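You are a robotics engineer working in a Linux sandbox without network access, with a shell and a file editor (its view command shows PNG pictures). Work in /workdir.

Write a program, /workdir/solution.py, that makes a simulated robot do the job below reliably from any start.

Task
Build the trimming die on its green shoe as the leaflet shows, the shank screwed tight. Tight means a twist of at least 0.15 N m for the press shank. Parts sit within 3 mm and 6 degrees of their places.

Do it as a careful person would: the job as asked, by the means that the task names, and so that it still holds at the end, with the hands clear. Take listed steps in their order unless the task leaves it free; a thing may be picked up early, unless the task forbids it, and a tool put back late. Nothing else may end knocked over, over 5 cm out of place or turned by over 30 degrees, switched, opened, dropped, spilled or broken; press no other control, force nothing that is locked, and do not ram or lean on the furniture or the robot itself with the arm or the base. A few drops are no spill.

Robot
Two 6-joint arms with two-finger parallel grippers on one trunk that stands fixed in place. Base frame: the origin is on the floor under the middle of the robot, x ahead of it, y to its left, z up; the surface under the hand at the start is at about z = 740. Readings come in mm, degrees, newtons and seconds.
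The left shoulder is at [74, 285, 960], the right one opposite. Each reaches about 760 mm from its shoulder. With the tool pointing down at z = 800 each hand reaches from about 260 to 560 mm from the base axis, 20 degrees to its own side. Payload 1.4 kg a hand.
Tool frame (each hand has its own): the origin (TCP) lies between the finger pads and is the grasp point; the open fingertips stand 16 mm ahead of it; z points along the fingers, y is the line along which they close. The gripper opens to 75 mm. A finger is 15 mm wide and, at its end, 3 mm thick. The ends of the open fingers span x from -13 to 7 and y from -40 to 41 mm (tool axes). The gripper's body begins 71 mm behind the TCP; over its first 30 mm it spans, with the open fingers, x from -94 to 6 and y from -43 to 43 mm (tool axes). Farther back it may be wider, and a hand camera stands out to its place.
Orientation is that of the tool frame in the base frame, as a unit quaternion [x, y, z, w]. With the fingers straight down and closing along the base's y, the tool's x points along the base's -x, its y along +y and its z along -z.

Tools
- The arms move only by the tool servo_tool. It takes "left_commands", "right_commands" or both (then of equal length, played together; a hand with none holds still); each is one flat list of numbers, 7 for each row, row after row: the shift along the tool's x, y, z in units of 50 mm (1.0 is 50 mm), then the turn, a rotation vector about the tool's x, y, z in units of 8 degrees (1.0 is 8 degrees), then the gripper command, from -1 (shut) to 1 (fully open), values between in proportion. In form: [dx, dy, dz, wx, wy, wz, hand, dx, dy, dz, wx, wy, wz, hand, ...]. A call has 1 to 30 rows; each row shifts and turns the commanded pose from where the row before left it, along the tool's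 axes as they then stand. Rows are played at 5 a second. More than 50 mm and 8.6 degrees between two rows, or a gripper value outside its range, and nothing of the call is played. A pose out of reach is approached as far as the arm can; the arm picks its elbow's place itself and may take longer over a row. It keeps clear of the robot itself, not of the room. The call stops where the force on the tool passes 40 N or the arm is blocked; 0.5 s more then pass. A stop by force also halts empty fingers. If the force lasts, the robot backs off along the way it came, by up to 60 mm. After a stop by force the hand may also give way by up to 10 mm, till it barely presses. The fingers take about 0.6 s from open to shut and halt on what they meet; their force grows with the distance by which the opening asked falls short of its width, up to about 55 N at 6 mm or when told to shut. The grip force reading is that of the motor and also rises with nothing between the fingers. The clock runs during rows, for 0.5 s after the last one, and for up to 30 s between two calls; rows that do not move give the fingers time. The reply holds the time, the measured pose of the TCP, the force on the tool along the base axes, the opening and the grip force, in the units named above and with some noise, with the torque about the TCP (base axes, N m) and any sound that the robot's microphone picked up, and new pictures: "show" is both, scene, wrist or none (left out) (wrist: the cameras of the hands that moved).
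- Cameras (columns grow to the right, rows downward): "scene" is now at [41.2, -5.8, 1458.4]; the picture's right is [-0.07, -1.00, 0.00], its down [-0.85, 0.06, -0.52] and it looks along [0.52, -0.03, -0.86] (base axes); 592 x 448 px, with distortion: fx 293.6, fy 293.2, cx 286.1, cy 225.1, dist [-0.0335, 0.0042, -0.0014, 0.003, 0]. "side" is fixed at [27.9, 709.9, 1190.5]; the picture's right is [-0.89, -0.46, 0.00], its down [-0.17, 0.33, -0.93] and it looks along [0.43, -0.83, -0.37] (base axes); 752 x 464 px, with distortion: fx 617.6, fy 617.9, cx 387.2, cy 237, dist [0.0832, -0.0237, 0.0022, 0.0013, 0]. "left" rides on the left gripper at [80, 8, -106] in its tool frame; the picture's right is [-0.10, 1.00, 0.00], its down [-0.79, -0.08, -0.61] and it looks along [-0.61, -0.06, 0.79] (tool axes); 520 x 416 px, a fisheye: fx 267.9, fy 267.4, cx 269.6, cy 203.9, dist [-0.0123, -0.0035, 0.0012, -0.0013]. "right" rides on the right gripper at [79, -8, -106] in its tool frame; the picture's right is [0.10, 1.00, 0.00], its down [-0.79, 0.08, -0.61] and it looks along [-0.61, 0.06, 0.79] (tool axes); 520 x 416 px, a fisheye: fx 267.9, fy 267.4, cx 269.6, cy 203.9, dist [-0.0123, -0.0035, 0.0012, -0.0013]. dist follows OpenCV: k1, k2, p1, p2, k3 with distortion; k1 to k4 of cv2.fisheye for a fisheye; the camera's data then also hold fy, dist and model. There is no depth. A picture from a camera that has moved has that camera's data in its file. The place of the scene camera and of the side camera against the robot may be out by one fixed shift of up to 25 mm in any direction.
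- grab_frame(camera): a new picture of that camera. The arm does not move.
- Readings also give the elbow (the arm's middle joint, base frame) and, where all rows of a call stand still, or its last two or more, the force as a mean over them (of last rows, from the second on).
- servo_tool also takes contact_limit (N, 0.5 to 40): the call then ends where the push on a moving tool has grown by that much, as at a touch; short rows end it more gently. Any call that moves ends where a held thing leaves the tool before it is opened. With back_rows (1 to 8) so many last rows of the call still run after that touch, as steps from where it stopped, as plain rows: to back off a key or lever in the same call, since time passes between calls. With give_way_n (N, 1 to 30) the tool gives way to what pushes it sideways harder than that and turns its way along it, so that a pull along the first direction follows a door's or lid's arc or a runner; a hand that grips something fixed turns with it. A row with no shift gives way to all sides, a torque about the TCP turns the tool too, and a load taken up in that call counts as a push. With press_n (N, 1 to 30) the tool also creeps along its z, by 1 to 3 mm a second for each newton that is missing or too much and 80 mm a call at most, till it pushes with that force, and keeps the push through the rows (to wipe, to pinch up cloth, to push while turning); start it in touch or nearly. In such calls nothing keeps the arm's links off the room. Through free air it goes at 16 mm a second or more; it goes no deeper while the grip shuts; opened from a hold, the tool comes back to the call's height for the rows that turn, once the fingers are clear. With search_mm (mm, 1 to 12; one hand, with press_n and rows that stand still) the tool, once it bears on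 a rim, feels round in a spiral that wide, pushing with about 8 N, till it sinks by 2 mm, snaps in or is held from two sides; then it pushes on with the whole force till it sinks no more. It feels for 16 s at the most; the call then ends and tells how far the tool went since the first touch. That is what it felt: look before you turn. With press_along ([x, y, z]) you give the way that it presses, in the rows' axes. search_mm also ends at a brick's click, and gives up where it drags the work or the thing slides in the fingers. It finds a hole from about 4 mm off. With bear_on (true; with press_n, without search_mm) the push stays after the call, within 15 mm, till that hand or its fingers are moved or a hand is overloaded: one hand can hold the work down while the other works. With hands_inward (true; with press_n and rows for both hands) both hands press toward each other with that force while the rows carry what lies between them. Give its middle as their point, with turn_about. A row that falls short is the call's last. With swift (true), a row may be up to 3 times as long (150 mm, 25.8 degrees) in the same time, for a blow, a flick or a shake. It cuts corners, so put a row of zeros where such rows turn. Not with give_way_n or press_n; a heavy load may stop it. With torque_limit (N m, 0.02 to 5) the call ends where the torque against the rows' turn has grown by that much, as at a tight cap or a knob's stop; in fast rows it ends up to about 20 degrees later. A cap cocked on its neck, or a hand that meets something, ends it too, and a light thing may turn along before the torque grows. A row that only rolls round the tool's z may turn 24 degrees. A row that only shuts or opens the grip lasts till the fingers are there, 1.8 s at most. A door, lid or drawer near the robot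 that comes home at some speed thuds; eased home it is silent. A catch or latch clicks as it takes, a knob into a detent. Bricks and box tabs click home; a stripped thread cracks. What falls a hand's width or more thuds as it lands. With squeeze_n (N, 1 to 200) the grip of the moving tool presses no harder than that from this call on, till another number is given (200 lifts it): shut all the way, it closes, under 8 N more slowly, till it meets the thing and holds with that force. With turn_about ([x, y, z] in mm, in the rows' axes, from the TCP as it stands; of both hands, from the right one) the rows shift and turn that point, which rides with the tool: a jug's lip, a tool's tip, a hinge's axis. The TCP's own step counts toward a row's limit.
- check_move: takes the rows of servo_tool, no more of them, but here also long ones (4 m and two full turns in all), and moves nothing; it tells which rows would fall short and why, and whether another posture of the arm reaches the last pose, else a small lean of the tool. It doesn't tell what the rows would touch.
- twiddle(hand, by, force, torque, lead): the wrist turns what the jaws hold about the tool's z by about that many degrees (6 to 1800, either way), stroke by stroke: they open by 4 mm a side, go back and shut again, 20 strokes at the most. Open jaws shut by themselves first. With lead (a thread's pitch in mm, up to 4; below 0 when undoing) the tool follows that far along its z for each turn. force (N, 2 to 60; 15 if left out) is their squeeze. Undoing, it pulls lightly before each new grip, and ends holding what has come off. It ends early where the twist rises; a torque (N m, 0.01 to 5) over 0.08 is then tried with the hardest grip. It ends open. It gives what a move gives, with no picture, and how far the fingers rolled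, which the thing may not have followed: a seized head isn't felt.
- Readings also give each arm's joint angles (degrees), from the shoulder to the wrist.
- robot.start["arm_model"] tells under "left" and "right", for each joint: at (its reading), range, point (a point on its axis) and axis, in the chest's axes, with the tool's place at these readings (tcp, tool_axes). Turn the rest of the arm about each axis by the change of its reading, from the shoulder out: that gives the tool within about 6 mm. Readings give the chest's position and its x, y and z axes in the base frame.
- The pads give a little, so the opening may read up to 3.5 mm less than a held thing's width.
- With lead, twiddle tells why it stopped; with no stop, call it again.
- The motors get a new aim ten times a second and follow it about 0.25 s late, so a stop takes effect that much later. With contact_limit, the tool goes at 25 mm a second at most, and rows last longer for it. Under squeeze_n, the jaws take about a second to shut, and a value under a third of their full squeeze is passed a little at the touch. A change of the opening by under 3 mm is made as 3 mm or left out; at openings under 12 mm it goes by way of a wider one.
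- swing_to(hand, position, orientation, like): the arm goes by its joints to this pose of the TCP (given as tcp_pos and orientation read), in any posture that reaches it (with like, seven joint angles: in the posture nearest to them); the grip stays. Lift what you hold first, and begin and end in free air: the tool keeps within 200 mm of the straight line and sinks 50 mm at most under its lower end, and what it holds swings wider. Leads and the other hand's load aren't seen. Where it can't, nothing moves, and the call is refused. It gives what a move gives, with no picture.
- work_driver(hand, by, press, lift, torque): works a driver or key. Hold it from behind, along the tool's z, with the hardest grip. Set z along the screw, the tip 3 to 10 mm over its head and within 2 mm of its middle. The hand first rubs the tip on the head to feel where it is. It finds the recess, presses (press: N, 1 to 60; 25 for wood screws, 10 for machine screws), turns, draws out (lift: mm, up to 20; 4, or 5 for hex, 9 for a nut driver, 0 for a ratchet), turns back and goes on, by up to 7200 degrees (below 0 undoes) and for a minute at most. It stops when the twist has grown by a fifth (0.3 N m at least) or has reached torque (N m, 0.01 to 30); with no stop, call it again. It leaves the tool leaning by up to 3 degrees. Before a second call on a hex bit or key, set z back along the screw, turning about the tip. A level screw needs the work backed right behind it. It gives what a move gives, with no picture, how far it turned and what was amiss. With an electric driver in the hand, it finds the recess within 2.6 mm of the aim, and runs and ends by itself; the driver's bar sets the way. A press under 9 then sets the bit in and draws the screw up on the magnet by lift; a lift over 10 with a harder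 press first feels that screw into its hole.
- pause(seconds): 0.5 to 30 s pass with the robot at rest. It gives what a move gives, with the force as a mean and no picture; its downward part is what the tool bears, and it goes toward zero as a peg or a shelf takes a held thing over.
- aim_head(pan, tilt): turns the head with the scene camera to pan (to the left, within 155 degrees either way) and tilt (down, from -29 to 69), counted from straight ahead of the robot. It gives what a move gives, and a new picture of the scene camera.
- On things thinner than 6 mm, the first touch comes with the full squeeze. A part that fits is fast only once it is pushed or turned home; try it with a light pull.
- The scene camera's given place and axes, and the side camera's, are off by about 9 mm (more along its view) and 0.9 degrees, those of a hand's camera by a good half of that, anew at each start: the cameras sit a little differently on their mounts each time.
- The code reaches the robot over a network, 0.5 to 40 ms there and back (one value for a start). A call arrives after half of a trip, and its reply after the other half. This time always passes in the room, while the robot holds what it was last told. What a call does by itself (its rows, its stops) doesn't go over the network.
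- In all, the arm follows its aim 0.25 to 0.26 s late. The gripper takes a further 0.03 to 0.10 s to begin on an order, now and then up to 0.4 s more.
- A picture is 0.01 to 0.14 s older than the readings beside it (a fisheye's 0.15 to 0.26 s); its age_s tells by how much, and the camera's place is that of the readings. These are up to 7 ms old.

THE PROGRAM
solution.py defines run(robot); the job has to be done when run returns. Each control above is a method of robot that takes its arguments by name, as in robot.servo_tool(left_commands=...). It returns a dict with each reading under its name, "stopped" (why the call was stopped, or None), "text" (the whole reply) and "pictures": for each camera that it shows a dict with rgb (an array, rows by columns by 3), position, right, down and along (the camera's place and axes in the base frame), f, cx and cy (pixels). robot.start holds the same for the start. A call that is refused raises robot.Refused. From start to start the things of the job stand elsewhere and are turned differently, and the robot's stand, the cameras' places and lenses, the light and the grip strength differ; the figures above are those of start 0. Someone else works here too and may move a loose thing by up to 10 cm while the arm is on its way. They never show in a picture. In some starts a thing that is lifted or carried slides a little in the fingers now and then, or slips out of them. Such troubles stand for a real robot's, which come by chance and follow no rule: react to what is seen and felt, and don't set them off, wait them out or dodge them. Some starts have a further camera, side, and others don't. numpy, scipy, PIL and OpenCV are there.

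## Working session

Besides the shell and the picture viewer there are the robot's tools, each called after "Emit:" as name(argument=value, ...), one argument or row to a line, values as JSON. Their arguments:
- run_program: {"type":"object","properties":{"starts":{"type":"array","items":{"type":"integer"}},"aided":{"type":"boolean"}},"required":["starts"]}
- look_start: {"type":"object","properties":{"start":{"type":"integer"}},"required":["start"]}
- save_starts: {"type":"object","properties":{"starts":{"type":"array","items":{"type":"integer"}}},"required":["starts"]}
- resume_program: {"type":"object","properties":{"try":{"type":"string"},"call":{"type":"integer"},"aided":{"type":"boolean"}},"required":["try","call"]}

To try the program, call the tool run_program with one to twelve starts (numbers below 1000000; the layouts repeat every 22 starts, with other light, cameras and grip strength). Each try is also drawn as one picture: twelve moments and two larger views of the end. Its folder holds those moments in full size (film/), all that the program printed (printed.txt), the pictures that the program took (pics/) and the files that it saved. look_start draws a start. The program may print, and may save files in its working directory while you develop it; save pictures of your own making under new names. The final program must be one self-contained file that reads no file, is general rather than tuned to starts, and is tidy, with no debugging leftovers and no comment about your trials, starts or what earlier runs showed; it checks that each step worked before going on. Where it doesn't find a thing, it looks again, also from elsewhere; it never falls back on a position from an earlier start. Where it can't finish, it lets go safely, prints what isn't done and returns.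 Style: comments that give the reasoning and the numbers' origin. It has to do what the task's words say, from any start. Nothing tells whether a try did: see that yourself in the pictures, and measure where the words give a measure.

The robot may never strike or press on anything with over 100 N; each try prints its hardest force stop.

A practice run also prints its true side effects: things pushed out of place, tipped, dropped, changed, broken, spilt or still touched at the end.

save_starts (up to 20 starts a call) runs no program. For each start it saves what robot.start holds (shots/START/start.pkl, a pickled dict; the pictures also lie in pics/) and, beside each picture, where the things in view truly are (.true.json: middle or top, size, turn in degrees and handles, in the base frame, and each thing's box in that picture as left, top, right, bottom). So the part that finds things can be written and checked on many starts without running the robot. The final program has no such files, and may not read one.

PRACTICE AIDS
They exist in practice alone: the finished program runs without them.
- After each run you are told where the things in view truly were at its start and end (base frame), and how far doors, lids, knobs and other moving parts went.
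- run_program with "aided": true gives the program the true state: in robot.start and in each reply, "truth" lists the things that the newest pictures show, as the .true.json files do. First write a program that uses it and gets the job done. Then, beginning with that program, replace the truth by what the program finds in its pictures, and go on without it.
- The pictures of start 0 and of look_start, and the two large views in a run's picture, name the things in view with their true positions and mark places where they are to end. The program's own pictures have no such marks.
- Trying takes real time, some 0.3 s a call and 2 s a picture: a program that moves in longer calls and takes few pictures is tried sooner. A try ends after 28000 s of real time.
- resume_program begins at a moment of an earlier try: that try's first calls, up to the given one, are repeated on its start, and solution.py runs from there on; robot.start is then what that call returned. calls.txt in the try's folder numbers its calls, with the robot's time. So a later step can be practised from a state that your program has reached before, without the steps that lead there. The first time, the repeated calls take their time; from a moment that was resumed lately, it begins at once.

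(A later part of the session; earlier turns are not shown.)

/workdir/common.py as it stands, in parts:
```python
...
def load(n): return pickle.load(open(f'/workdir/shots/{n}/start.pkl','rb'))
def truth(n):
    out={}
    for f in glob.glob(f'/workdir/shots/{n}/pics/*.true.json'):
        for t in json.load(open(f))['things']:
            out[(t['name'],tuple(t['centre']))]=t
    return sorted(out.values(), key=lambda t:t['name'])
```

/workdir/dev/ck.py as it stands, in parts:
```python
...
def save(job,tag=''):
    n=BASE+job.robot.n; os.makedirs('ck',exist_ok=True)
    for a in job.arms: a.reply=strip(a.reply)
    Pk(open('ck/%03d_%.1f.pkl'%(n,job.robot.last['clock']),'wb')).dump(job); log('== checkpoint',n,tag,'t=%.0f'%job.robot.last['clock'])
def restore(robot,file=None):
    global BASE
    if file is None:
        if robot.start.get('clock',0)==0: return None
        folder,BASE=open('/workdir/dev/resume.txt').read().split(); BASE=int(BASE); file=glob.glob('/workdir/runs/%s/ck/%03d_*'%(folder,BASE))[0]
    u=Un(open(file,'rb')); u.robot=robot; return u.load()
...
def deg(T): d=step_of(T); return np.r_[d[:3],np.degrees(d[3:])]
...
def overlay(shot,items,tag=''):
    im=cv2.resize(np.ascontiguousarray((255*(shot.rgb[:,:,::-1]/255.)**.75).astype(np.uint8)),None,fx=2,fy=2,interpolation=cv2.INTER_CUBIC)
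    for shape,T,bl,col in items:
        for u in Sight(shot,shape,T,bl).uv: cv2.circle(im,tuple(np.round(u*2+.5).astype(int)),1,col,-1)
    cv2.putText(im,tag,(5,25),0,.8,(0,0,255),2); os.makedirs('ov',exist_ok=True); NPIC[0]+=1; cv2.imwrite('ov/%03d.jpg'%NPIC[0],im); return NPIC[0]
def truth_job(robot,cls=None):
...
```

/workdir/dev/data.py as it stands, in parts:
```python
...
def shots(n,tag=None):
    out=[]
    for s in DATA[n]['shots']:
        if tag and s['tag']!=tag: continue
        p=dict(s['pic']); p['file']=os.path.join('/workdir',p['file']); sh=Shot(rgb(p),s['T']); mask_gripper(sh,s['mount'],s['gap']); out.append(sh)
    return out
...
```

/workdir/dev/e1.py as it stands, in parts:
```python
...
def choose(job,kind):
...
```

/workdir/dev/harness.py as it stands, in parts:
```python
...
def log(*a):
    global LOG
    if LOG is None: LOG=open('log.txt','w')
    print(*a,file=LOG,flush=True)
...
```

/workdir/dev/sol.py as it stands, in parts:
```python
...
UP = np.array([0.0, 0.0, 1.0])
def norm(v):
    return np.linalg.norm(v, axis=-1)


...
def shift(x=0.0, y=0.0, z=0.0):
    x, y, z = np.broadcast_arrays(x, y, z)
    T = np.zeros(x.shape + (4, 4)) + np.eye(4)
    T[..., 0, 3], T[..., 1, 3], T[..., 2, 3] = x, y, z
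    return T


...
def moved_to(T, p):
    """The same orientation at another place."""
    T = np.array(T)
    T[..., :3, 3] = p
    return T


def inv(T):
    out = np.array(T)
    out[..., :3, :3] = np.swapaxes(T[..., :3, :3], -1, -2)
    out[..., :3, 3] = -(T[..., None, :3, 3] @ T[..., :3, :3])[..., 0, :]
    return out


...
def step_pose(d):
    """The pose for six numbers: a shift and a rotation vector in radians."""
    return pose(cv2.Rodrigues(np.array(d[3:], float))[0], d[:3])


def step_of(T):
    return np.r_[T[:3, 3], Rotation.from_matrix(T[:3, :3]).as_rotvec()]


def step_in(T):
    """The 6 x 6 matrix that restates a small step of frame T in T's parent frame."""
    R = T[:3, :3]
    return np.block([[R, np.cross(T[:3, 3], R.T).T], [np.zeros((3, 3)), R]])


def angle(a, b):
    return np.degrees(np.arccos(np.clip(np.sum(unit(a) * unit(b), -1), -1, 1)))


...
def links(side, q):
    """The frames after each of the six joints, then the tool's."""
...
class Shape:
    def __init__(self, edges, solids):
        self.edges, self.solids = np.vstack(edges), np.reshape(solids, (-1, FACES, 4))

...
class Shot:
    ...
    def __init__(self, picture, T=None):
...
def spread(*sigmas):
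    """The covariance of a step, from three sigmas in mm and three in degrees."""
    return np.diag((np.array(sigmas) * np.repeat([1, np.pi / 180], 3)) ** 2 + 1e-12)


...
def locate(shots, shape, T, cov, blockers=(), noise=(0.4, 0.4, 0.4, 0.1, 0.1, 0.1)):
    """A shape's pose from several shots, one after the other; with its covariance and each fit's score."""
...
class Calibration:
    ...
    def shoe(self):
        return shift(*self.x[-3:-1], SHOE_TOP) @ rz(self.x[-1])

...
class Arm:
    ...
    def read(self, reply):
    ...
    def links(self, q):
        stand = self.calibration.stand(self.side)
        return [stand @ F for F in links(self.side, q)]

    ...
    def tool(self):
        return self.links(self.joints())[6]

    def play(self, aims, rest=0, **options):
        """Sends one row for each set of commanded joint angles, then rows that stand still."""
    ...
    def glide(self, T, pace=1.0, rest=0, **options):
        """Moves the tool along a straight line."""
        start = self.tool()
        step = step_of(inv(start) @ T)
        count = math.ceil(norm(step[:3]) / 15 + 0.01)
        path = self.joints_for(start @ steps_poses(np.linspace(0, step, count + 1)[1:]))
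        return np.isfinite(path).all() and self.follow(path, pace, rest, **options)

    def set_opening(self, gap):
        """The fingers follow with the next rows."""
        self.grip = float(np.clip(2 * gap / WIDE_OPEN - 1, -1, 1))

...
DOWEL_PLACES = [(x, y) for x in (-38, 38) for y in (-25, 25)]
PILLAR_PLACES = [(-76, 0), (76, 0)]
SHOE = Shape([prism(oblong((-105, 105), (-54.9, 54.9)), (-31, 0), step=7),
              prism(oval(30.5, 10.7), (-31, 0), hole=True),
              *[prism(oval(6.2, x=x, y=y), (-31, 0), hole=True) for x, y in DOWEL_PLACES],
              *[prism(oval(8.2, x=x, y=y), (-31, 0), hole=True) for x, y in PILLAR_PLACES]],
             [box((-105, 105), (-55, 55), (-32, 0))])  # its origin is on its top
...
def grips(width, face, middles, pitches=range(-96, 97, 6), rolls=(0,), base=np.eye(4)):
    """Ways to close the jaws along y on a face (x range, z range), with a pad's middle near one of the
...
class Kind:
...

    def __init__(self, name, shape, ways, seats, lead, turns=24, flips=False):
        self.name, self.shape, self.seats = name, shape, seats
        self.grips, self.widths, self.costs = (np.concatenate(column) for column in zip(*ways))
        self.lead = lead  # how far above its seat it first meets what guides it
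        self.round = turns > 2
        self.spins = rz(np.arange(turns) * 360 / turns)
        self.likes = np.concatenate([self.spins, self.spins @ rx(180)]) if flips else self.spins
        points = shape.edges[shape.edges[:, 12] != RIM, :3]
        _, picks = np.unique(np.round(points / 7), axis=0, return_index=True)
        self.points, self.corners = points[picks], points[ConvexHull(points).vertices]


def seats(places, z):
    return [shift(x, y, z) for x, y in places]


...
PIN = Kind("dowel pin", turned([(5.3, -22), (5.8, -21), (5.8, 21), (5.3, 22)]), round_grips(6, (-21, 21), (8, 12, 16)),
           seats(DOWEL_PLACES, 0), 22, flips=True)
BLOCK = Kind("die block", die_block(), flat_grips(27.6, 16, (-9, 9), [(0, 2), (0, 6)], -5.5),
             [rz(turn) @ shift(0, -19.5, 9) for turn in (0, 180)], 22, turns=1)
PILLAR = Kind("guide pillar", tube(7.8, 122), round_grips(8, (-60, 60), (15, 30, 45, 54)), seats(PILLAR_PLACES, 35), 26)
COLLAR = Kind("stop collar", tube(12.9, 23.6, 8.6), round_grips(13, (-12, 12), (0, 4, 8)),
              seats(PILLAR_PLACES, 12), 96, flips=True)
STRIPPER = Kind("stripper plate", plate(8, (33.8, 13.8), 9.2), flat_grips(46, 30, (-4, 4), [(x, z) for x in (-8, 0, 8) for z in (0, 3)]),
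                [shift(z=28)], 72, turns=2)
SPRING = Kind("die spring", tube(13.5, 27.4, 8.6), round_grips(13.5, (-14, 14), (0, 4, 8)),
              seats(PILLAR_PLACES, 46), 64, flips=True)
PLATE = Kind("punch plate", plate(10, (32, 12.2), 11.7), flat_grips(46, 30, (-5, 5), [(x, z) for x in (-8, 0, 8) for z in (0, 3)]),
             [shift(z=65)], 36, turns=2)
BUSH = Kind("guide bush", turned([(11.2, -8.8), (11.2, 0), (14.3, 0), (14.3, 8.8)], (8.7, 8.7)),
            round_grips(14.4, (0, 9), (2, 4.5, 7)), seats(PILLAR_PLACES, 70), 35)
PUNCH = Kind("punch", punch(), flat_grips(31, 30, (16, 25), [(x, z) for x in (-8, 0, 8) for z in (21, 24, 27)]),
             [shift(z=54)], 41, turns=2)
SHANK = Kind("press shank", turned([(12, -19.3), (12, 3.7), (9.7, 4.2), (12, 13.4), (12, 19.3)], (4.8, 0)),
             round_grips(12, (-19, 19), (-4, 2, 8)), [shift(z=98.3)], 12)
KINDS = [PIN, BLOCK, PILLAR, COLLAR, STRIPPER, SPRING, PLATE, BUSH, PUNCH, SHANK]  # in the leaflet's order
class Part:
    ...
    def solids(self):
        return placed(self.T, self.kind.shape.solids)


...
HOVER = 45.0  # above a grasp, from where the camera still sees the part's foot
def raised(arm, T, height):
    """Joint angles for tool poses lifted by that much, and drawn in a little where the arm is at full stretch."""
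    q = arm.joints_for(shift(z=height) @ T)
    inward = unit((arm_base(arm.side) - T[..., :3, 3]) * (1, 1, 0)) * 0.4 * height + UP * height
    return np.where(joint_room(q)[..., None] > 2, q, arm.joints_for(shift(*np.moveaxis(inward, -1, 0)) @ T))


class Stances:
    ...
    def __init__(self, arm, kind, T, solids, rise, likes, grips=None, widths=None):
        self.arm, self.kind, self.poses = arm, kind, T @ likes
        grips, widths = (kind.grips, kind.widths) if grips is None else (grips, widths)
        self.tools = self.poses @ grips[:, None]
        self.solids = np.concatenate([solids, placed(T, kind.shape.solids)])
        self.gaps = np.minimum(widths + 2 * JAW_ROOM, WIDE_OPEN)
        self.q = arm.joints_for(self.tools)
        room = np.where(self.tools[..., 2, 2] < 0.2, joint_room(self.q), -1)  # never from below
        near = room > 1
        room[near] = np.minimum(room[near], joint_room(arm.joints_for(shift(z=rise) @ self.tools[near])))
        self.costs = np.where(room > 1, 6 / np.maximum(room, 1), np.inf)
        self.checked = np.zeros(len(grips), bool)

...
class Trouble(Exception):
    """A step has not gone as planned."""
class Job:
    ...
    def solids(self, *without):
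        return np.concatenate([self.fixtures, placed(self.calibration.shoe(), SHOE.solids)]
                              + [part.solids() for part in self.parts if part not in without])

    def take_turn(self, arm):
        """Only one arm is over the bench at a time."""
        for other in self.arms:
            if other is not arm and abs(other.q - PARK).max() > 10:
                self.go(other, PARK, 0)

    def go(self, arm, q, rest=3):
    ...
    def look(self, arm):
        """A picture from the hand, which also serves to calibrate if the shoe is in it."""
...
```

```bash
cd /workdir && cat build.py dev/harness.py dev/ck.py dev/tw.py dev/e1.py dev/e2.py dev/data.py dev/mont.py tmp/p1.py
```

```text
import glob,sys,os,shutil,time
src='\n\n'.join(open(f).read().rstrip('\n')+'\n' for f in sorted(glob.glob('/workdir/src/*.py')))
open('/workdir/dev/sol.py','w').write(src)
if len(sys.argv)>1:
    if sys.argv[1]=='final': open('/workdir/solution.py','w').write(src)
    else: open('/workdir/solution.py','w').write("import sys\nsys.path.insert(0,'/workdir/dev')\nimport harness, %s as m\ndef run(robot):\n    harness.run(robot, m.main)\n"%sys.argv[1])
print(src.count('\n'),'lines')
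import os
os.environ['OPENBLAS_NUM_THREADS']='1'
import pickle, glob, time, traceback, sys, numpy as np, cv2
np.set_printoptions(precision=2,suppress=True,linewidth=200)
LOG=None
def log(*a):
    global LOG
    if LOG is None: LOG=open('log.txt','w')
    print(*a,file=LOG,flush=True)
def strip(r):
    r=dict(r); r['pictures']={c:{k:v for k,v in p.items() if k!='rgb'} for c,p in r.get('pictures',{}).items()}; return r
class Rec:
    def __init__(s,robot):
        s.robot=robot; s.start=robot.start; s.Refused=robot.Refused; s.n=0; s.f=open('log.pkl','wb'); s.last=robot.start
        pickle.dump(('start',{},robot.start),s.f)
    def __getattr__(s,name):
        if name.startswith('_'): raise AttributeError(name)
        def call(**k):
            r=getattr(s.robot,name)(**k); s.n+=1
            if 'clock' in r: s.last=r
            pickle.dump((name,k,strip(r)),s.f); s.f.flush(); return r
        return call
def records(folder):
    f=open(folder+'/log.pkl','rb'); out=[]
    try:
        while True: out.append(pickle.load(f))
    except (EOFError,pickle.UnpicklingError): pass
    files={c:[p for p in sorted(glob.glob(f'{folder}/pics/*_{c}.png'),key=lambda p:int(os.path.basename(p).split('_')[0])) if not os.path.basename(p).startswith('000_')] for c in('left','right','scene','side')}
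    need={c:sum(c in r['pictures'] for n,k,r in out[1:]) for c in files}
    for c in files: files[c]=files[c][len(files[c])-need[c]:]
    for n,k,r in out[1:]:
        for c,p in r['pictures'].items(): p['file']=files[c].pop(0)
    return out
def rgb(p):
    p=dict(p)
    if 'rgb' not in p: p['rgb']=cv2.imread(p['file'])[:,:,::-1].copy()
    return p
class Done(BaseException): pass
class Replay:
    class Refused(Exception): pass
    def __init__(s,folder,n=0):
        s.L=records(folder); s.start=s.L[0][2]; s.n=n; s.last=s.start
    def __getattr__(s,name):
        if name.startswith('_'): raise AttributeError(name)
        def call(**k):
            s.n+=1
            if s.n>=len(s.L) or s.L[s.n][0]!=name: raise Done('%d %s'%(s.n,name))
            r=dict(s.L[s.n][2]); r['pictures']={c:rgb(p) for c,p in r['pictures'].items()}
            if 'clock' in r: s.last=r
            return r
        return call
def run(robot,main):
    r=Rec(robot)
    try: main(r)
    except Exception: log(traceback.format_exc()); print(traceback.format_exc()[-600:])
    print('calls',r.n,'clock',r.last['clock'],'cpu %.0f'%time.process_time())
"""Checkpoints for resume_program, and logging helpers."""
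from tw import *
import io
class Pk(pickle.Pickler):
    def persistent_id(s,o): return 'robot' if isinstance(o,(Rec,Replay)) else ('kind',o.name) if isinstance(o,Kind) else None
class Un(pickle.Unpickler):
    def persistent_load(s,i): return s.robot if i=='robot' else NAMES[i[1]]
BASE=0
def save(job,tag=''):
    n=BASE+job.robot.n; os.makedirs('ck',exist_ok=True)
    for a in job.arms: a.reply=strip(a.reply)
    Pk(open('ck/%03d_%.1f.pkl'%(n,job.robot.last['clock']),'wb')).dump(job); log('== checkpoint',n,tag,'t=%.0f'%job.robot.last['clock'])
def restore(robot,file=None):
    global BASE
    if file is None:
        if robot.start.get('clock',0)==0: return None
        folder,BASE=open('/workdir/dev/resume.txt').read().split(); BASE=int(BASE); file=glob.glob('/workdir/runs/%s/ck/%03d_*'%(folder,BASE))[0]
    u=Un(open(file,'rb')); u.robot=robot; return u.load()
def start_no(): return int(os.getcwd().split('start')[1].split('_')[0])
def deg(T): d=step_of(T); return np.r_[d[:3],np.degrees(d[3:])]
NPIC=[0]
def overlay(shot,items,tag=''):
    im=cv2.resize(np.ascontiguousarray((255*(shot.rgb[:,:,::-1]/255.)**.75).astype(np.uint8)),None,fx=2,fy=2,interpolation=cv2.INTER_CUBIC)
    for shape,T,bl,col in items:
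        for u in Sight(shot,shape,T,bl).uv: cv2.circle(im,tuple(np.round(u*2+.5).astype(int)),1,col,-1)
    cv2.putText(im,tag,(5,25),0,.8,(0,0,255),2); os.makedirs('ov',exist_ok=True); NPIC[0]+=1; cv2.imwrite('ov/%03d.jpg'%NPIC[0],im); return NPIC[0]
def truth_job(robot,cls=None):
    job=(cls or Job)(robot); tr=truth(start_no()%22)
    sh=[t for t in tr if t['name']=='die shoe'][0]; S=shift(*sh['centre'][:2],784)@rz(sh['yaw']%180)
    job.calibration.set_shoe(S,.3,.3)
    job.parts=[Part(NAMES[t['name']],tpose(t)) for t in tr if t['name'] in NAMES and t['name']!='punch plate']
    M,fix=fixtures([p for p in job.parts if p.kind is STRIPPER][0].T); job.parts.append(Part(PLATE,M@shift(45,260,765)@rz(90)))
    for a in job.arms: a.follow([PARK])
    job.fixtures=safe=np.array([box((-500,2000),(-2000,2000),(0,900)),box((S[0,3]+70,2000),(S[1,3]-220,S[1,3]+220),(0,975))])
    for a in job.arms: list(job.calibrate(a,safe))
    job.fixtures=fix; return job
"""Worlds from the truth (development only)."""
import sys; sys.path[:0]=['/workdir','/workdir/dev']
from harness import *; from sol import *; from common import truth
NAMES={k.name:k for k in KINDS}
def tpose(t):
    T=shift(*t['centre'])@rz(t['yaw'])
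    return T@rx(t['tilt']) if t['tilt']>2 else T
def fixtures(sp):
    """from the stripper's pose"""
    M=shift(*sp[:2,3])@rz((heading(sp[:3,0])%180)-90)@shift(45,-260)
    out=[box((-235,600),(-900,900),(600,740)),box((-175,90),(-405,395),(700,752)),box((-5,87),(-360,-172),(700,782)),
         box((-76,76),(199,213),(700,760)),box((-76,76),(307,321),(700,760)),box((-8,8),(206,314),(700,760))]
    return M,placed(M,np.array(out+[solid([(-1,0,0,120),(0,1,0,-215),(0,-1,0,-215),(0,0,1,-960),(-.9,0,.42,120*.9-.42*740)])]))
class FakeArm(Arm):
    def __init__(s,name):
        s.name,s.side,s.calibration=name,SIDES[name],Calibration()
from ck import *
def state(a,tag):
    r=a.reply; log('  ',tag,'t',r['clock'],'tool',a.tool()[:3,3],'F',a.force,'Tq',np.array(r[a.name+'_torque']),'gap',a.gap,'aim-q',a.aim-a.q,r['stopped'] or '',[(k,v) for k,v in r.items() if not any(w in k for w in('left','right','clock','text','pict','chest','head','stopped'))] or '')
def choose(job,kind):
    S=job.calibration.shoe(); loose=[p for p in job.parts if p.kind is kind and p.seat is None]; opts=[]
    free=[s for s in kind.seats if not any(p.kind is kind and p.seat is not None and norm(p.seat[:3,3]-s[:3,3])<8 for p in job.parts)]
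    for a in job.arms:
        put=[Stances(a,kind,S@s,job.solids(*loose),kind.lead+10,kind.spins) for s in free]
        for p in loose:
            pk=Stances(a,kind,p.T,job.solids(p),30,kind.likes)
            opts+=[(*best_grip(kind.costs,pk,u),a,p,pk,u,s) for s,u in zip(free,put)]
    return min(opts,key=lambda o:o[0])
def refit(job,a,p,cov,tag):
    shot=job.look(a); T,c,sc=locate([shot],p.kind.shape,p.T,cov,job.solids(p)); S=job.calibration.shoe()
    n=overlay(shot,[(p.kind.shape,T,job.solids(p),(255,0,255)),(SHOE,S,job.solids(),(0,255,255))],tag)
    log('  ',tag,'pic',n,'shoe %.2f %d %s'%(shot.shoe.score,shot.shoe.count,shot.shoe.used),'part',sc,deg(inv(p.T)@T),'sd',np.sqrt(np.diag(c))*[1,1,1,57,57,57]); return T,c
def pick(job,a,p,pk,g,squeeze=200):
    kind=p.kind; k=pk.costs[g].argmin(); p.T=pk.poses[k]; G=kind.grips[g]
    log('pick',kind.name,a.name,'at',p.T[:3,3],'grip',G[:3,3],'pitch %.0f'%angle(G[:3,2],-UP),'q',pk.q[g,k])
    job.take_turn(a); a.set_opening(pk.gaps[g]); job.go(a,raised(a,p.T@G,HOVER))
    p.T,_=refit(job,a,p,spread(2,2,1,.5,.5,0 if kind.round else 2),'hover')
    a.glide(shift(z=12)@p.T@G,.6,2); state(a,'near'); log('     miss',deg(inv(shift(z=12)@p.T@G)@a.tool()))
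    a.glide(p.T@G,.15,2); state(a,'at'); log('     miss',deg(inv(p.T@G)@a.tool()))
    a.grip=-1; a.play([],5,squeeze_n=squeeze); state(a,'shut')
    job.held,job.in_hand=p,inv(a.tool())@p.T; log('     in hand',deg(G@job.in_hand))
    T=shift(z=45)@a.tool(); a.load=(WEIGHT[kind.name],job.in_hand[:3,3]); a.glide(T,.3,3); state(a,'lifted'); log('     miss',deg(inv(T)@a.tool()))
    T,_=refit(job,a,p,spread(1.5,1.5,1.5,1,1,0 if kind.round else 1),'held'); job.in_hand=inv(a.tool())@T; log('     in hand',deg(G@job.in_hand))
def over(job,a,p,seat,spin,h):
    goal=lambda:shift(z=h)@job.calibration.shoe()@seat@spin@inv(job.in_hand)
    job.go(a,raised(a,goal(),12)); T,_=refit(job,a,p,spread(1,1,1,1,1,0 if p.kind.round else 1),'over'); job.in_hand=inv(a.tool())@T
    a.glide(goal(),.15,2); state(a,'over'); log('     miss',deg(inv(goal()@job.in_hand)@a.tool()@job.in_hand))
WEIGHT={'dowel pin':.4,'die block':3.,'guide pillar':1.9,'stop collar':.4,'stripper plate':3.5,'die spring':.2,'punch plate':3.5,'guide bush':.4,'punch':4,'press shank':1.2}
def push(job,a,goal,F,step=5,mix=.5,rest=1):
    """one step towards the goal (tool pose) with force F"""
    now=a.tool(); d=step_of(inv(now)@goal); T=moved_to(now@step_pose(np.r_[0,0,0,d[3:]*mix]),now[:3,3]-UP*step)
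    a.load=(WEIGHT[job.held.kind.name]-F,job.in_hand[:3,3]); a.glide(T,.12,rest,free=False)
    e=deg(inv(goal@job.in_hand)@a.tool()@job.in_hand); log('   push %4.1f'%F,'t',a.reply['clock'],'left',e,'F',a.force,np.array(a.reply[a.name+'_torque']),a.reply['stopped'] or ''); return e[2]
def insert(job,a,p,seat,spin,fmax=36):
    goal=job.calibration.shoe()@seat@spin@inv(job.in_hand); F=4; left=push(job,a,goal,F,8,1)
    while True:
        new=push(job,a,goal,F,min(6,max(left+1,1)))
        if left-new<1:
            if F>=fmax or a.reply['stopped']: break
            F=min(F*1.5,fmax)
        left=new
    push(job,a,goal,0,0,0,2)
def release(job,a,p,seat,gap):
    a.load=(0,np.zeros(3)); a.set_opening(gap); a.glide(a.tool(),.2,3,free=False); state(a,'open'); job.held=None; p.seat=seat; p.T=job.calibration.shoe()@seat
    a.glide(shift(z=45)@a.tool(),.4,3); state(a,'up'); refit(job,a,p,spread(1,1,4,1,1,0 if p.kind.round else 1),'after')
def main(robot):
    job=restore(robot) or truth_job(robot); save(job,'calibrated')
    for i in range(4):
        c,g,a,p,pk,put,seat=choose(job,PIN); pick(job,a,p,pk,g); spin=PIN.spins[put.costs[g].argmin()]
        over(job,a,p,seat,spin,22+4); insert(job,a,p,seat,spin)
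        if i<2:
            q0=a.aim.copy()
            for j,d in ((0,2),(3,4),(4,4),(5,3)):
                for sg in (1,-1):
                    a.play([q0+np.eye(6)[j]*d*sg],3); J=jacobian(a.side,a.q)*57.3; R=tool_pose(a.side,a.q)[:3,:3]
                    log('   probe',j,'aim-q',a.aim-a.q,'tau',-J.T@np.r_[a.force@R/1000,np.array(a.reply[a.name+'_torque'])@R],'F',a.force)
            a.play([q0],3)
        release(job,a,p,seat,26); save(job,'pin')
from e1 import *
def left_of(job,a,goal): return deg(inv(goal@job.in_hand)@a.tool()@job.in_hand)
def main(robot):
    job=restore(robot) or truth_job(robot); save(job,'calibrated')
    job.parts.remove([p for p in job.parts if p.kind is PIN and p.T[1,3]>0][0])
    c,g,a,p,pk,put,seat=choose(job,PIN); pick(job,a,p,pk,g); spin=PIN.spins[put.costs[g].argmin()]
    over(job,a,p,seat,spin,22+4); goal=job.calibration.shoe()@seat@spin@inv(job.in_hand); w=WEIGHT['dowel pin']; rng=np.random.default_rng(0); save(job,'over')
    log('spin',heading((job.calibration.shoe()@seat@spin)[:3,0]))
    for i in range(45):
        off=rng.uniform(-2.5,2.5,2); at=lambda z:shift(z=z)@goal@job.in_hand@shift(*off)@inv(job.in_hand)
        a.load=(w,job.in_hand[:3,3]); a.glide(at(26),.2,1,free=i==0); e0=left_of(job,a,goal)
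        a.glide(at(17),.1,2,free=False); e=left_of(job,a,goal)
        log('peck',off,'hover',e0[:3],'land',e[:3],'F',a.force)
    down=(a.tool()[:3,:3].T@-UP).tolist()
    for i in range(6):
        off=3*np.array([np.cos(i*1.05),np.sin(i*1.05)]); at=lambda z:shift(z=z)@goal@job.in_hand@shift(*off)@inv(job.in_hand)
        a.glide(at(40),.3,2); a.glide(at(45),.3,2); a.glide(at(24),.2,2); e0=left_of(job,a,goal); t=a.reply['clock']
        a.play([],3,press_n=6,search_mm=4,press_along=down); log('search from',e0[:3],'to',left_of(job,a,goal),'F',a.force,'dt %.1f'%(a.reply['clock']-t),a.stop,[(k,v) for k,v in a.reply.items() if not any(w in k for w in('left_','right_','clock','text','pict','chest','head','allow'))])
        a.load=(w-a.force[2],job.in_hand[:3,3]); a.aim=a.q+a.strain(a.q,a.way)[1]; a.doubt[:,0,0]=4; a.load=(w,job.in_hand[:3,3])
        a.glide(shift(z=20)@a.tool(),.2,2); log('   out',left_of(job,a,goal))
import sys; sys.path[:0]=['/workdir','/workdir/dev']
from harness import *; from sol import *; from common import *; from mont import mont
DATA=pickle.load(open('/workdir/tmp/survey.pkl','rb'))
def shots(n,tag=None):
    out=[]
    for s in DATA[n]['shots']:
        if tag and s['tag']!=tag: continue
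        p=dict(s['pic']); p['file']=os.path.join('/workdir',p['file']); sh=Shot(rgb(p),s['T']); mask_gripper(sh,s['mount'],s['gap']); out.append(sh)
    return out
def gam(im,g=.7): return np.ascontiguousarray((255*(im[:,:,::-1]/255.)**g).astype(np.uint8))
def mosaic(S,z=755,cell=1.5):
    g=plan_grid(cell,z); best=np.zeros(g.shape[:2]); im=np.zeros(g.shape,np.uint8)
    for s in S:
        u=s.pixel(g); v=s.T[:3,3]-g; w=(sample(s.free,u)>0)*(v[...,2]/norm(v))**6/norm(v); m=w>best; im[m]=sample(s.rgb,u)[m]; best[m]=w[m]
    return gam(im[::-1,::-1])
def crop(sh,p,r=30,k=4,T=None):
    u=sh.pixel(np.array([p],float))[0]; o=np.round(u).astype(int)-r
    im=cv2.warpAffine(sh.rgb,np.float32([[k,0,-o[0]*k+(k-1)/2],[0,k,-o[1]*k+(k-1)/2]]),(2*r*k,2*r*k),flags=cv2.INTER_CUBIC)
    return gam(im),lambda uv:np.round((uv-o)*k+(k-1)/2).astype(int)
def plan(S,T,w,h,res=.25,step=10,k=6,maxel=50):
    g=np.stack(np.meshgrid(np.arange(-w/2,w/2,res),np.arange(h/2,-h/2,-res),[0.]),-1)[:,:,0]; P=carry(T,g.reshape(-1,3)).reshape(g.shape); p=T[:3,3]
    c=[s for s in S if sample(s.free,s.pixel(P[::20,::20])).mean()>.9 and angle(s.T[:3,3]-p,T[:3,2])<maxel]; c.sort(key=lambda s:norm(s.T[:3,3]-p))
    im=gam(np.mean([cv2.remap(s.rgb,s.pixel(P).astype(np.float32),None,cv2.INTER_CUBIC) for s in c[:k]],0))
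    for v in range(-int(w/2/step)*step,int(w/2)+1,step):
        x=int(round((v+w/2)/res)); im[::3,min(x,im.shape[1]-1)]=(0,0,255); cv2.putText(im,str(v),(x,10),0,.35,(0,0,255))
    for v in range(-int(h/2/step)*step,int(h/2)+1,step):
        y=int(round((h/2-v)/res)); im[min(y,im.shape[0]-1),::3]=(0,0,255); cv2.putText(im,str(v),(0,y),0,.35,(0,0,255))
    return im
def dims(make,p,items,iters=3,sig=3.):
    """items: (shot,T,cov). Sample count must not change with p."""
    p=np.array(p,float); p0=p.copy()
    for it in range(iters):
        sh0=make(p); D=np.array([(make(p+v*1e-3).edges[:,:3]-sh0.edges[:,:3])/1e-3 for v in np.eye(len(p))]); D[abs(D)>30]=0
        sh0.edges=np.c_[sh0.edges,np.arange(len(sh0.edges))]
        H=np.eye(len(p))/np.square(sig); b=(p0-p)/np.square(sig); sc=[]
        for shot,T,cov in items:
            f=Fit(shot,sh0,T,cov)
            if f.score<.25: continue
            s=f.sight; o,c=shot.nearest_edges(s.uv,s.normals,2); w=np.clip(c/.06,0,1)/(1+(o/.7)**2)/.5; sc.append(f.score)
            B=(D[:,s.edges[:,13].astype(int)]*s.slopes[:,:3]).sum(2).T*w[:,None]; A=s.slopes*w[:,None]; y=(o+s.slopes@step_of(inv(T)@f.T))*w
            K=np.linalg.inv(A.T@A+np.linalg.inv(cov)); H+=B.T@B-B.T@A@K@A.T@B; b+=B.T@y-B.T@A@K@A.T@y
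        p+=np.linalg.solve(H,b)
    return p,len(sc),round(float(np.mean(sc)),2)
def near(S,p,k=5,el=65):
    p=np.array(p,float); c=[s for s in S if sample(s.free,s.pixel(p+np.array([[0,0,0],[15,15,0],[-15,15,0],[15,-15,0],[-15,-15,0]]))).all() and angle(s.T[:3,3]-p,UP)<el]
    return sorted(c,key=lambda s:norm(s.T[:3,3]-p))[:k]
def draw(shot,shape,T,r=30,k=4,blockers=()):
    im,m=crop(shot,carry(T,shape.edges[:,:3].mean(0)),r,k); s=Sight(shot,shape,T,blockers)
    for u in m(s.uv): cv2.circle(im,tuple(u),1,(255,0,255),-1)
    return im
_P={1:(567,340,505,266),2:(518,206,633,87),3:(186,327,504,225),4:(497,378,369,385),6:(535,290,545,335),7:(338,334,416,335),8:(203,366,633,256),9:(457,364,703,255),10:(402,360,530,330),11:(457,335,620,372),12:(560,330,614,303),13:(548,376,561,135),14:(382,305,635,208),15:(361,335,692,372),16:(450,263,583,275),17:(377,306,653,102),18:(470,322,615,369),19:(508,335,571,372),20:(620,300,578,262),21:(488,300,391,265)}
PUNCH_AT={n:(829.5-1.5*p[1],619-1.5*p[0]) for n,p in _P.items()}; SHANK_AT={n:(829.5-1.5*p[3],619-1.5*p[2]) for n,p in _P.items()}
PUNCH_AT.update({0:(320,-12),5:(312,84)}); SHANK_AT.update({0:(574,-512),5:(364,-162)})
import sys,glob,cv2,numpy as np
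def mont(ims,cols,scale=1,out='/workdir/tmp/a.png'):
    ims=[cv2.resize(i,None,fx=scale,fy=scale,interpolation=cv2.INTER_AREA if scale<1 else cv2.INTER_CUBIC) for i in ims]
    h=max(i.shape[0] for i in ims); w=max(i.shape[1] for i in ims)
    ims=[cv2.copyMakeBorder(i,0,h-i.shape[0],0,w-i.shape[1],0) for i in ims]+[np.zeros((h,w,3),np.uint8)]*(-len(ims)%cols)
    cv2.imwrite(out,np.vstack([np.hstack(ims[i:i+cols]) for i in range(0,len(ims),cols)]))
import sys; sys.path[:0]=['/workdir/dev']
from tw import *; from data import PUNCH_AT
print([(k.name,len(k.grips)) for k in KINDS])
arms=[FakeArm(n) for n in SIDES]
for n in range(22):
    tr=truth(n); t0=time.time()
    sh=[t for t in tr if t['name']=='die shoe'][0]; S=shift(*sh['centre'][:2],784)@rz(sh['yaw'])
    parts=[Part(NAMES[t['name']],tpose(t)) for t in tr if t['name'] in NAMES and t['name']!='punch plate']
    sp=[p for p in parts if p.kind is STRIPPER][0].T; M,fix=fixtures(sp)
    parts.append(Part(PLATE,M@shift(45,260,765)@rz(90)))
    fix=np.concatenate([fix,placed(S,SHOE.solids)]); line=''
    for kind in KINDS[:8]:
        seats_=list(kind.seats); line+=' |'+kind.name.split()[1][:4]
        while seats_:
            loose=[p for p in parts if p.kind is kind and p.seat is None]
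            if not loose: break
            opts=[]
            for a in arms:
                st=np.concatenate([fix]+[o.solids() for o in parts if o not in loose])
                put=[Stances(a,kind,S@s,st,kind.lead+10,kind.spins) for s in seats_]
                for p in loose:
                    pk=Stances(a,kind,p.T,np.concatenate([fix]+[o.solids() for o in parts if o is not p]),30,kind.likes)
                    opts+=[(*best_grip(kind.costs,pk,u),a.name,p,i) for i,u in enumerate(put)]
            c,g,an,p,i=min(opts,key=lambda o:o[0]); p.seat=seats_.pop(i); p.T=S@p.seat
            line+=' %s%.0f'%(an[0],c) if g is not None else ' XX'
    print('%2d'%n,S[:2,3].round(),line,'%.0fs'%(time.time()-t0))
```

View /workdir/start0/pics/000_scene.png

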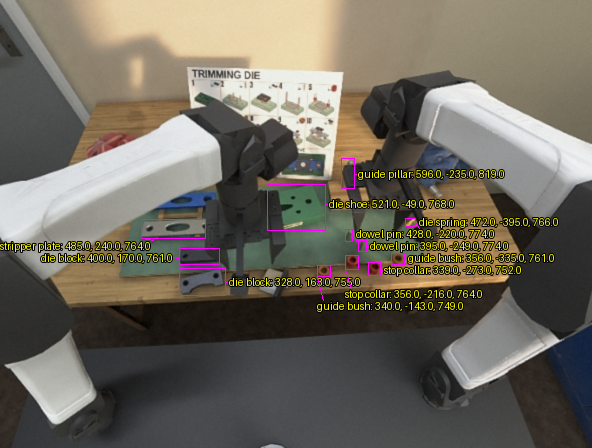

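View /workdir/start0/pics/000_side.png

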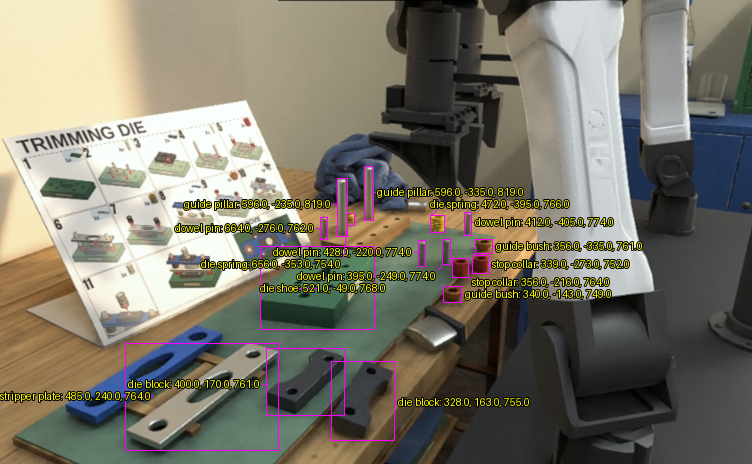

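```bash
cd /workdir && python3 - <<'E'
import re
s=open('src/e_parts.py').read()
s=s.replace('''    def __init__(self, name, shape, ways, seats, lead, turns=24, flips=False):
        self.name, self.shape, self.seats = name, shape, seats
        self.grips, self.widths, self.costs = (np.concatenate(column) for column in zip(*ways))
        self.lead = lead  # how far above its seat it first meets what guides it
''','''    def __init__(self, name, shape, ways, seats, lead, weight, push=6.0, turns=24, flips=False):
        self.name, self.shape, self.seats = name, shape, seats
        self.grips, self.widths, self.costs = (np.concatenate(column) for column in zip(*ways))
        self.lead = lead  # how far above its seat it first meets what guides it
        self.weight, self.push = weight, push  # newtons; the push is what it gets at its seat
''')
for a,b in (('seats(DOWEL_PLACES, 0), 22, flips','seats(DOWEL_PLACES, 0), 22, 0.4, 26, flips'),('(0, 180)], 22, turns=1','(0, 180)], 22, 4.0, turns=1'),
 ('seats(PILLAR_PLACES, 35), 26)','seats(PILLAR_PLACES, 35), 26, 1.9, 26)'),('12), 96, flips','12), 96, 0.4, flips'),('72, turns=2','72, 4.0, turns=2'),('64, flips','64, 0.2, flips'),
 ('36, turns=2','36, 4.0, turns=2'),('70), 35)','70), 35, 0.4, 20)'),('41, turns=2','41, 4.0, turns=2'),('98.3)], 12)','98.3)], 12, 1.2)')):
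    assert a in s,a
    s=s.replace(a,b)
open('src/e_parts.py','w').write(s)
s=open('src/g_plan.py').read()
s=s.replace("self.arm, self.kind, self.poses = arm, kind, T @ likes","self.arm, self.likes, self.poses = arm, likes, T @ likes")
open('src/g_plan.py','w').write(s)
E
cat >> src/h_job.py <<'E'

    # -- Holding a part --

    def held_pose(self, arm):
        return arm.tool() @ self.in_hand

    def bring(self, arm, T, pace, rest=2, push=0.0, free=False):
        """Moves the held part straight to pose T, leaning on it with that many newtons."""
        arm.load = (self.held.kind.weight - push, self.in_hand[:3, 3])
        if not arm.glide(T @ inv(self.in_hand), pace, rest, free=free):
            raise Trouble(f"the arm was stopped: {arm.stop}")

    def refit(self, arm, part, cov):
        T, _, scores = locate([self.look(arm)], part.kind.shape, part.T, in_frame(part.T, cov), self.solids(part))
        return T, np.nan_to_num(scores[0])

    def pick(self, arm, part, stances, g):
        kind = part.kind
        part.T, grip = stances.poses[stances.costs[g].argmin()], kind.grips[g]
        self.take_turn(arm)
        arm.set_opening(stances.gaps[g])
        self.go(arm, raised(arm, part.T @ grip, HOVER))
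        part.T, score = self.refit(arm, part, spread(2, 2, 0.7, 0.5, 0.5, 2))
        arm.glide(shift(z=22) @ part.T @ grip, 0.6, 2)
        arm.glide(part.T @ grip, 0.15, 2)
        before = arm.tool()
        arm.grip = -1.0
        arm.play([], 5, squeeze_n=200)
        # The jaws centre and square what they close on; in their own plane it stays where it stood.
        miss = step_of(inv(arm.tool()) @ part.T @ grip) * (1, 0, 1, 0, 1, 0)
        self.held, self.in_hand = part, step_pose(miss) @ inv(grip)
        self.bring(arm, shift(z=45) @ self.held_pose(arm), 0.3, 3, free=True)

    def seek(self, arm, goal, lead, pecks=14):
        """Sets the part down lightly, each time where its guide is now likeliest to be, until it sinks in."""
        grid = np.stack(np.meshgrid(*[np.arange(-8, 8.1, 0.5)] * 2), -1).reshape(-1, 2)
        chance = (1 + norm(grid) ** 2 / 5) ** -2
        caught = lambda at: 1 / (1 + (norm(grid - at[..., None, :]) / 1.8) ** 4)
        drift = np.zeros(2)
        for count in range(pecks):
            aim = grid[(caught(grid) @ chance).argmax()]
            self.bring(arm, shift(*aim - drift, lead + 5) @ goal, 0.25, 1, free=not count)
            self.bring(arm, shift(*aim - drift, lead - 7) @ goal, 0.12)
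            landed = (self.held_pose(arm) - goal)[:3, 3]
            if self.held.kind.push > 10:
                self.bring(arm, shift(*landed[:2], landed[2] - 3) @ goal, 0.1, push=12)
                self.bring(arm, shift(*landed[:2], landed[2] - 3) @ goal, 0.1, push=20)
                self.bring(arm, shift(*landed[:2], (self.held_pose(arm) - goal)[2, 3]) @ goal, 0.1, push=2)
            now = (self.held_pose(arm) - goal)[:3, 3]
            if now[2] < lead - 4:
                return now[:2]
            chance *= 1 - 0.9 * caught(landed[:2])
            drift += 0.7 * (landed[:2] - aim)
        raise Trouble(f"the {self.held.kind.name} did not go in")

    def lower(self, arm, goal, most):
        """Takes the part down to its seat, pushing harder wherever it sticks; gives the height that is left."""
        height = lambda: (self.held_pose(arm) - goal)[2, 3]
        push, left = 2.0, height()
        while True:
            self.bring(arm, shift(z=max(left - (20 if push < 5 else 5), min(left - 1, -1))) @ goal, 0.2, push=push)
            before, left = left, height()
            if before - left < 1.5:
                if push >= most:
                    break
                push = min(push + 6, most)
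        self.bring(arm, shift(z=left) @ goal, 0.1, push=2)
        return height()

    def release(self, arm, gap):
        part = self.held
        part.T, self.held = self.held_pose(arm), None
        arm.set_opening(gap)
        arm.load = (0.0, np.zeros(3))
        arm.glide(arm.tool(), 0.2, 4, free=False)
        arm.glide(shift(z=HOVER) @ arm.tool(), 0.4, 3)

    def build_in(self, arm, seat, spin, gap):
        part, kind = self.held, self.held.kind
        goal = lambda: self.calibration.shoe() @ seat @ spin
        self.go(arm, raised(arm, shift(z=kind.lead + 5) @ goal() @ inv(self.in_hand), 14))
        self.refit(arm, part, spread(1, 1, 1, 1, 1, 1))
        off = self.seek(arm, goal(), kind.lead)
        left = self.lower(arm, shift(*off / 2) @ goal(), kind.push)
        self.release(arm, gap)
        part.seat, part.T = seat, self.calibration.shoe() @ seat
        self.refit(arm, part, spread(1, 1, 4, 1, 1, 1))
E
cat >> src/b_vision.py <<'E'


def in_frame(T, cov):
    """A covariance that is given along the room's axes, restated along those of pose T."""
    turn = step_in(inv(moved_to(T, 0)))
    return turn @ cov @ turn.T
E
cat > dev/trace.py <<'E'
"""Logging by wrapping methods (development only)."""
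from ck import *
import sol,inspect
JOB=[None]
def wrap(cls,name,after=None,before=None):
    f=getattr(cls,name)
    def g(*a,**k):
        if before: before(*a,**k)
        r=f(*a,**k)
        if after: after(r,*a,**k)
        return r
    setattr(cls,name,g)
def fmt(v,n=1): return '['+' '.join('%.*f'%(n,x) for x in np.ravel(v))+']'
def roomstep(A,B):
    """B less A, along the room's axes"""
    return np.r_[B[:3,3]-A[:3,3],np.degrees(Rotation.from_matrix(B[:3,:3]@A[:3,:3].T).as_rotvec())]
def caller():
    return '/'.join([f.function for f in inspect.stack(0)[2:12] if f.filename.endswith('sol.py') and f.function not in('glide','follow','bring','<lambda>')][:1])
def after_follow(r,a,path,pace=1.,rest=0,free=True,**k):
    job=JOB[0]; H=job.in_hand if job and job.held else np.eye(4); T=a.tool()@H; goal=a.links(np.array(path[-1]))[6]@H
    S=inv(a.calibration.shoe())
    log('   %4d %5.0f'%(ck.BASE+a.robot.n,a.reply['clock']),a.name[0],'%-8s'%caller(),'at',fmt((S@T)[:3,3]),'miss',fmt(roomstep(S@goal,S@T)),'load %.0f'%a.load[0],'F',fmt(a.force,0),'gap %.1f'%a.gap,'' if r else 'STOP '+str(a.stop))
import ck
wrap(Arm,'follow',after_follow)
def after_locate(r,shots,shape,T,cov,blockers=(),**k):
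    job=JOB[0]; shot=shots[-1]; name=[k.name for k in KINDS if k.shape is shape]
    n=overlay(shot,[(shape,r[0],blockers,(255,0,255)),(SHOE,job.calibration.shoe(),job.solids(),(0,255,255))],caller()); S=inv(job.calibration.shoe())
    log('      fit',caller(),name,'pic',n,'shoe %.2f %d %s'%(shot.shoe.score,shot.shoe.count,shot.shoe.used),'score',fmt(r[2],2),'moved',fmt(roomstep(S@T,S@r[0])),'at',fmt((S@r[0])[:3,3]))
wrap(sol,'locate',after_locate)
E
mv dev/trace.py dev/tr.py
cat > dev/e3.py <<'E'
from tr import *
from e1 import choose
def main(robot):
    job=restore(robot) or truth_job(robot); JOB[0]=job; save(job,'calibrated')
    for kind in KINDS[:8]:
        while any(p.kind is kind and p.seat is None for p in job.parts):
            c,g,a,p,pk,put,seat=choose(job,kind)
            if g is None: log('no way for',kind.name); return
            G=kind.grips[g]; log('PICK',kind.name,a.name,'at',fmt(p.T[:3,3]),'grip',fmt(G[:3,3]),'pitch %.0f'%angle(G[:3,2],-UP),'cost %.1f'%c,'q',fmt(pk.q[g,pk.costs[g].argmin()],0),fmt(put.q[g,put.costs[g].argmin()],0))
            job.pick(a,p,pk,g); log('      in hand',fmt(deg(G@job.in_hand)))
            job.build_in(a,seat,kind.spins[put.costs[g].argmin()],pk.gaps[g]); save(job,kind.name)
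E
python3 build.py e3; sed -i 's/^from ck import \*/from ck import */' dev/e1.py; python3 - <<'E'
import sys; sys.path[:0]=['/workdir/dev']
from tw import *
import collections
for n in (1,10,11,13): print(n,collections.Counter(t['name'] for t in truth(n)))
E
```

```text
1312 lines
1 Counter({'dowel pin': 4, 'die block': 2, 'die spring': 2, 'guide bush': 2, 'guide pillar': 2, 'stop collar': 2, 'die shoe': 1, 'stripper plate': 1})
10 Counter({'dowel pin': 4, 'die block': 2, 'die spring': 2, 'guide bush': 2, 'guide pillar': 2, 'stop collar': 2, 'die shoe': 1, 'stripper plate': 1})
11 Counter({'dowel pin': 4, 'die block': 2, 'die spring': 2, 'guide bush': 2, 'guide pillar': 2, 'stop collar': 2, 'die shoe': 1, 'stripper plate': 1})
13 Counter({'dowel pin': 4, 'die block': 2, 'die spring': 2, 'guide bush': 2, 'guide pillar': 2, 'stop collar': 2, 'die shoe': 1, 'stripper plate': 1})
```

Emit:
run_program(
  starts=[1,10],
)

```text
start 1: the program ran to its end; ended at 453 s after 252 calls; force stops 0; side effects: none; picture: runs/015_start1/film.png
truly, at the start (base frame, mm): die shoe middle [529.0, -39.0, 768.0], turned 91.0 degrees; dowel pin middle [358.0, -352.0, 774.0], turned 149.0 degrees; dowel pin middle [589.0, -200.0, 774.0], turned -72.0 degrees; dowel pin middle [575.0, -443.0, 774.0], turned 74.0 degrees; dowel pin middle [350.0, -439.0, 774.0], turned 168.0 degrees; die block middle [328.0, 238.0, 761.0], turned 77.0 degrees; guide pillar middle [576.0, -288.0, 819.0], turned -88.0 degrees; stop collar middle [344.0, -396.0, 764.0], turned 174.0 degrees; die spring middle [311.0, -74.0, 754.0], turned 71.0 degrees; guide bush middle [340.0, -131.0, 761.0], turned 88.0 degrees; die block middle [321.0, 93.0, 761.0], turned 152.0 degrees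; guide pillar middle [580.0, -388.0, 819.0], turned -88.0 degrees; stop collar middle [408.0, -227.0, 764.0], turned -58.0 degrees; die spring middle [440.0, -273.0, 766.0], turned 7.0 degrees; guide bush middle [322.0, -478.0, 749.0], turned -11.0 degrees; stripper plate middle [448.0, 183.0, 764.0], turned -88.0 degrees
truly, at the end (base frame, mm): die shoe middle [529.0, -39.0, 768.0], turned 91.0 degrees; dowel pin middle [505.0, -78.0, 782.0], turned 151.0 degrees; dowel pin middle [555.0, -77.0, 779.0], turned -59.0 degrees; dowel pin middle [554.0, -1.0, 778.0], turned 45.0 degrees; dowel pin middle [504.0, -2.0, 780.0], turned -90.0 degrees; die block middle [510.0, -40.0, 793.0], turned -89.0 degrees; guide pillar middle [530.0, -115.0, 817.0], turned -89.0 degrees; stop collar middle [530.0, -115.0, 796.0], turned -179.0 degrees; die spring middle [311.0, -74.0, 754.0], turned 71.0 degrees; guide bush middle [340.0, -131.0, 761.0], turned 88.0 degrees; die block middle [549.0, -40.0, 793.0], turned 91.0 degrees; guide pillar middle [529.0, 37.0, 817.0], turned -30.0 degrees; stop collar middle [408.0, -227.0, 764.0], turned -58.0 degrees; die spring middle [440.0, -273.0, 766.0], turned 7.0 degrees; guide bush middle [322.0, -478.0, 749.0], turned -11.0 degrees; stripper plate middle [449.0, 183.0, 764.0], turned -88.0 degrees
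Traceback (most recent call last):
  File "/workdir/dev/harness.py", line 54, in run
    try: main(r)
         ~~~~^^^
  File "/workdir/dev/e3.py", line 10, in main
    job.pick(a,p,pk,g); log('      in hand',fmt(deg(G@job.in_hand)))
    ~~~~~~~~^^^^^^^^^^
  File "/workdir/dev/sol.py", line 1245, in pick
    self.take_turn(arm)
    ~~~~~~~~~~~~~~^^^^^
  File "/workdir/dev/sol.py", line 1177, in take_turn
    self.go(other, PARK, 0)
    ~~~~~~~^^^^^^^^^^^^^^^^
  File "/workdir/dev/sol.py", line 1186, in go
    raise Trouble("no clear way for the arm")
sol.Trouble: no clear way for the arm

calls 252 clock 452.5 cpu 7

start 10: the program ran to its end; ended at 218 s after 114 calls; force stops 0; side effects: none; picture: runs/015_start10/film.png
truly, at the start (base frame, mm): die shoe middle [480.0, 80.0, 768.0], turned -90.0 degrees; dowel pin middle [592.0, -160.0, 762.0], turned -161.0 degrees; dowel pin middle [508.0, -71.0, 774.0], turned -16.0 degrees; dowel pin middle [620.0, -192.0, 762.0], turned 76.0 degrees; dowel pin middle [330.0, -54.0, 774.0], turned -26.0 degrees; die block middle [308.0, 370.0, 761.0], turned 167.0 degrees; guide pillar middle [546.0, -135.0, 819.0], turned -90.0 degrees; stop collar middle [417.0, -66.0, 764.0], turned -27.0 degrees; die spring middle [426.0, -245.0, 766.0], turned 11.0 degrees; guide bush middle [362.0, -318.0, 761.0], turned -55.0 degrees; die block middle [379.0, 149.0, 761.0], turned -100.0 degrees; guide pillar middle [546.0, -235.0, 819.0], turned -90.0 degrees; stop collar middle [348.0, -249.0, 764.0], turned -179.0 degrees; die spring middle [459.0, -319.0, 766.0], turned 89.0 degrees; guide bush middle [279.0, 158.0, 749.0], turned 139.0 degrees; stripper plate middle [435.0, 340.0, 764.0], turned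 -90.0 degrees
truly, at the end (base frame, mm): die shoe middle [480.0, 80.0, 768.0], turned -90.0 degrees; dowel pin middle [592.0, -160.0, 762.0], turned -161.0 degrees; dowel pin middle [457.0, 41.0, 797.0], turned 14.0 degrees; dowel pin middle [505.0, 42.0, 779.0], turned 120.0 degrees; dowel pin middle [455.0, 118.0, 782.0], turned -15.0 degrees; die block middle [308.0, 370.0, 761.0], turned 168.0 degrees; guide pillar middle [546.0, -135.0, 819.0], turned -90.0 degrees; stop collar middle [417.0, -66.0, 764.0], turned -27.0 degrees; die spring middle [426.0, -245.0, 766.0], turned 11.0 degrees; guide bush middle [362.0, -318.0, 761.0], turned -55.0 degrees; die block middle [379.0, 149.0, 761.0], turned -100.0 degrees; guide pillar middle [546.0, -235.0, 819.0], turned -90.0 degrees; stop collar middle [348.0, -249.0, 764.0], turned -179.0 degrees; die spring middle [459.0, -319.0, 766.0], turned 89.0 degrees; guide bush middle [279.0, 158.0, 749.0], turned 139.0 degrees; stripper plate middle [435.0, 340.0, 764.0], turned -90.0 degrees
calls 114 clock 217.6 cpu 4
```

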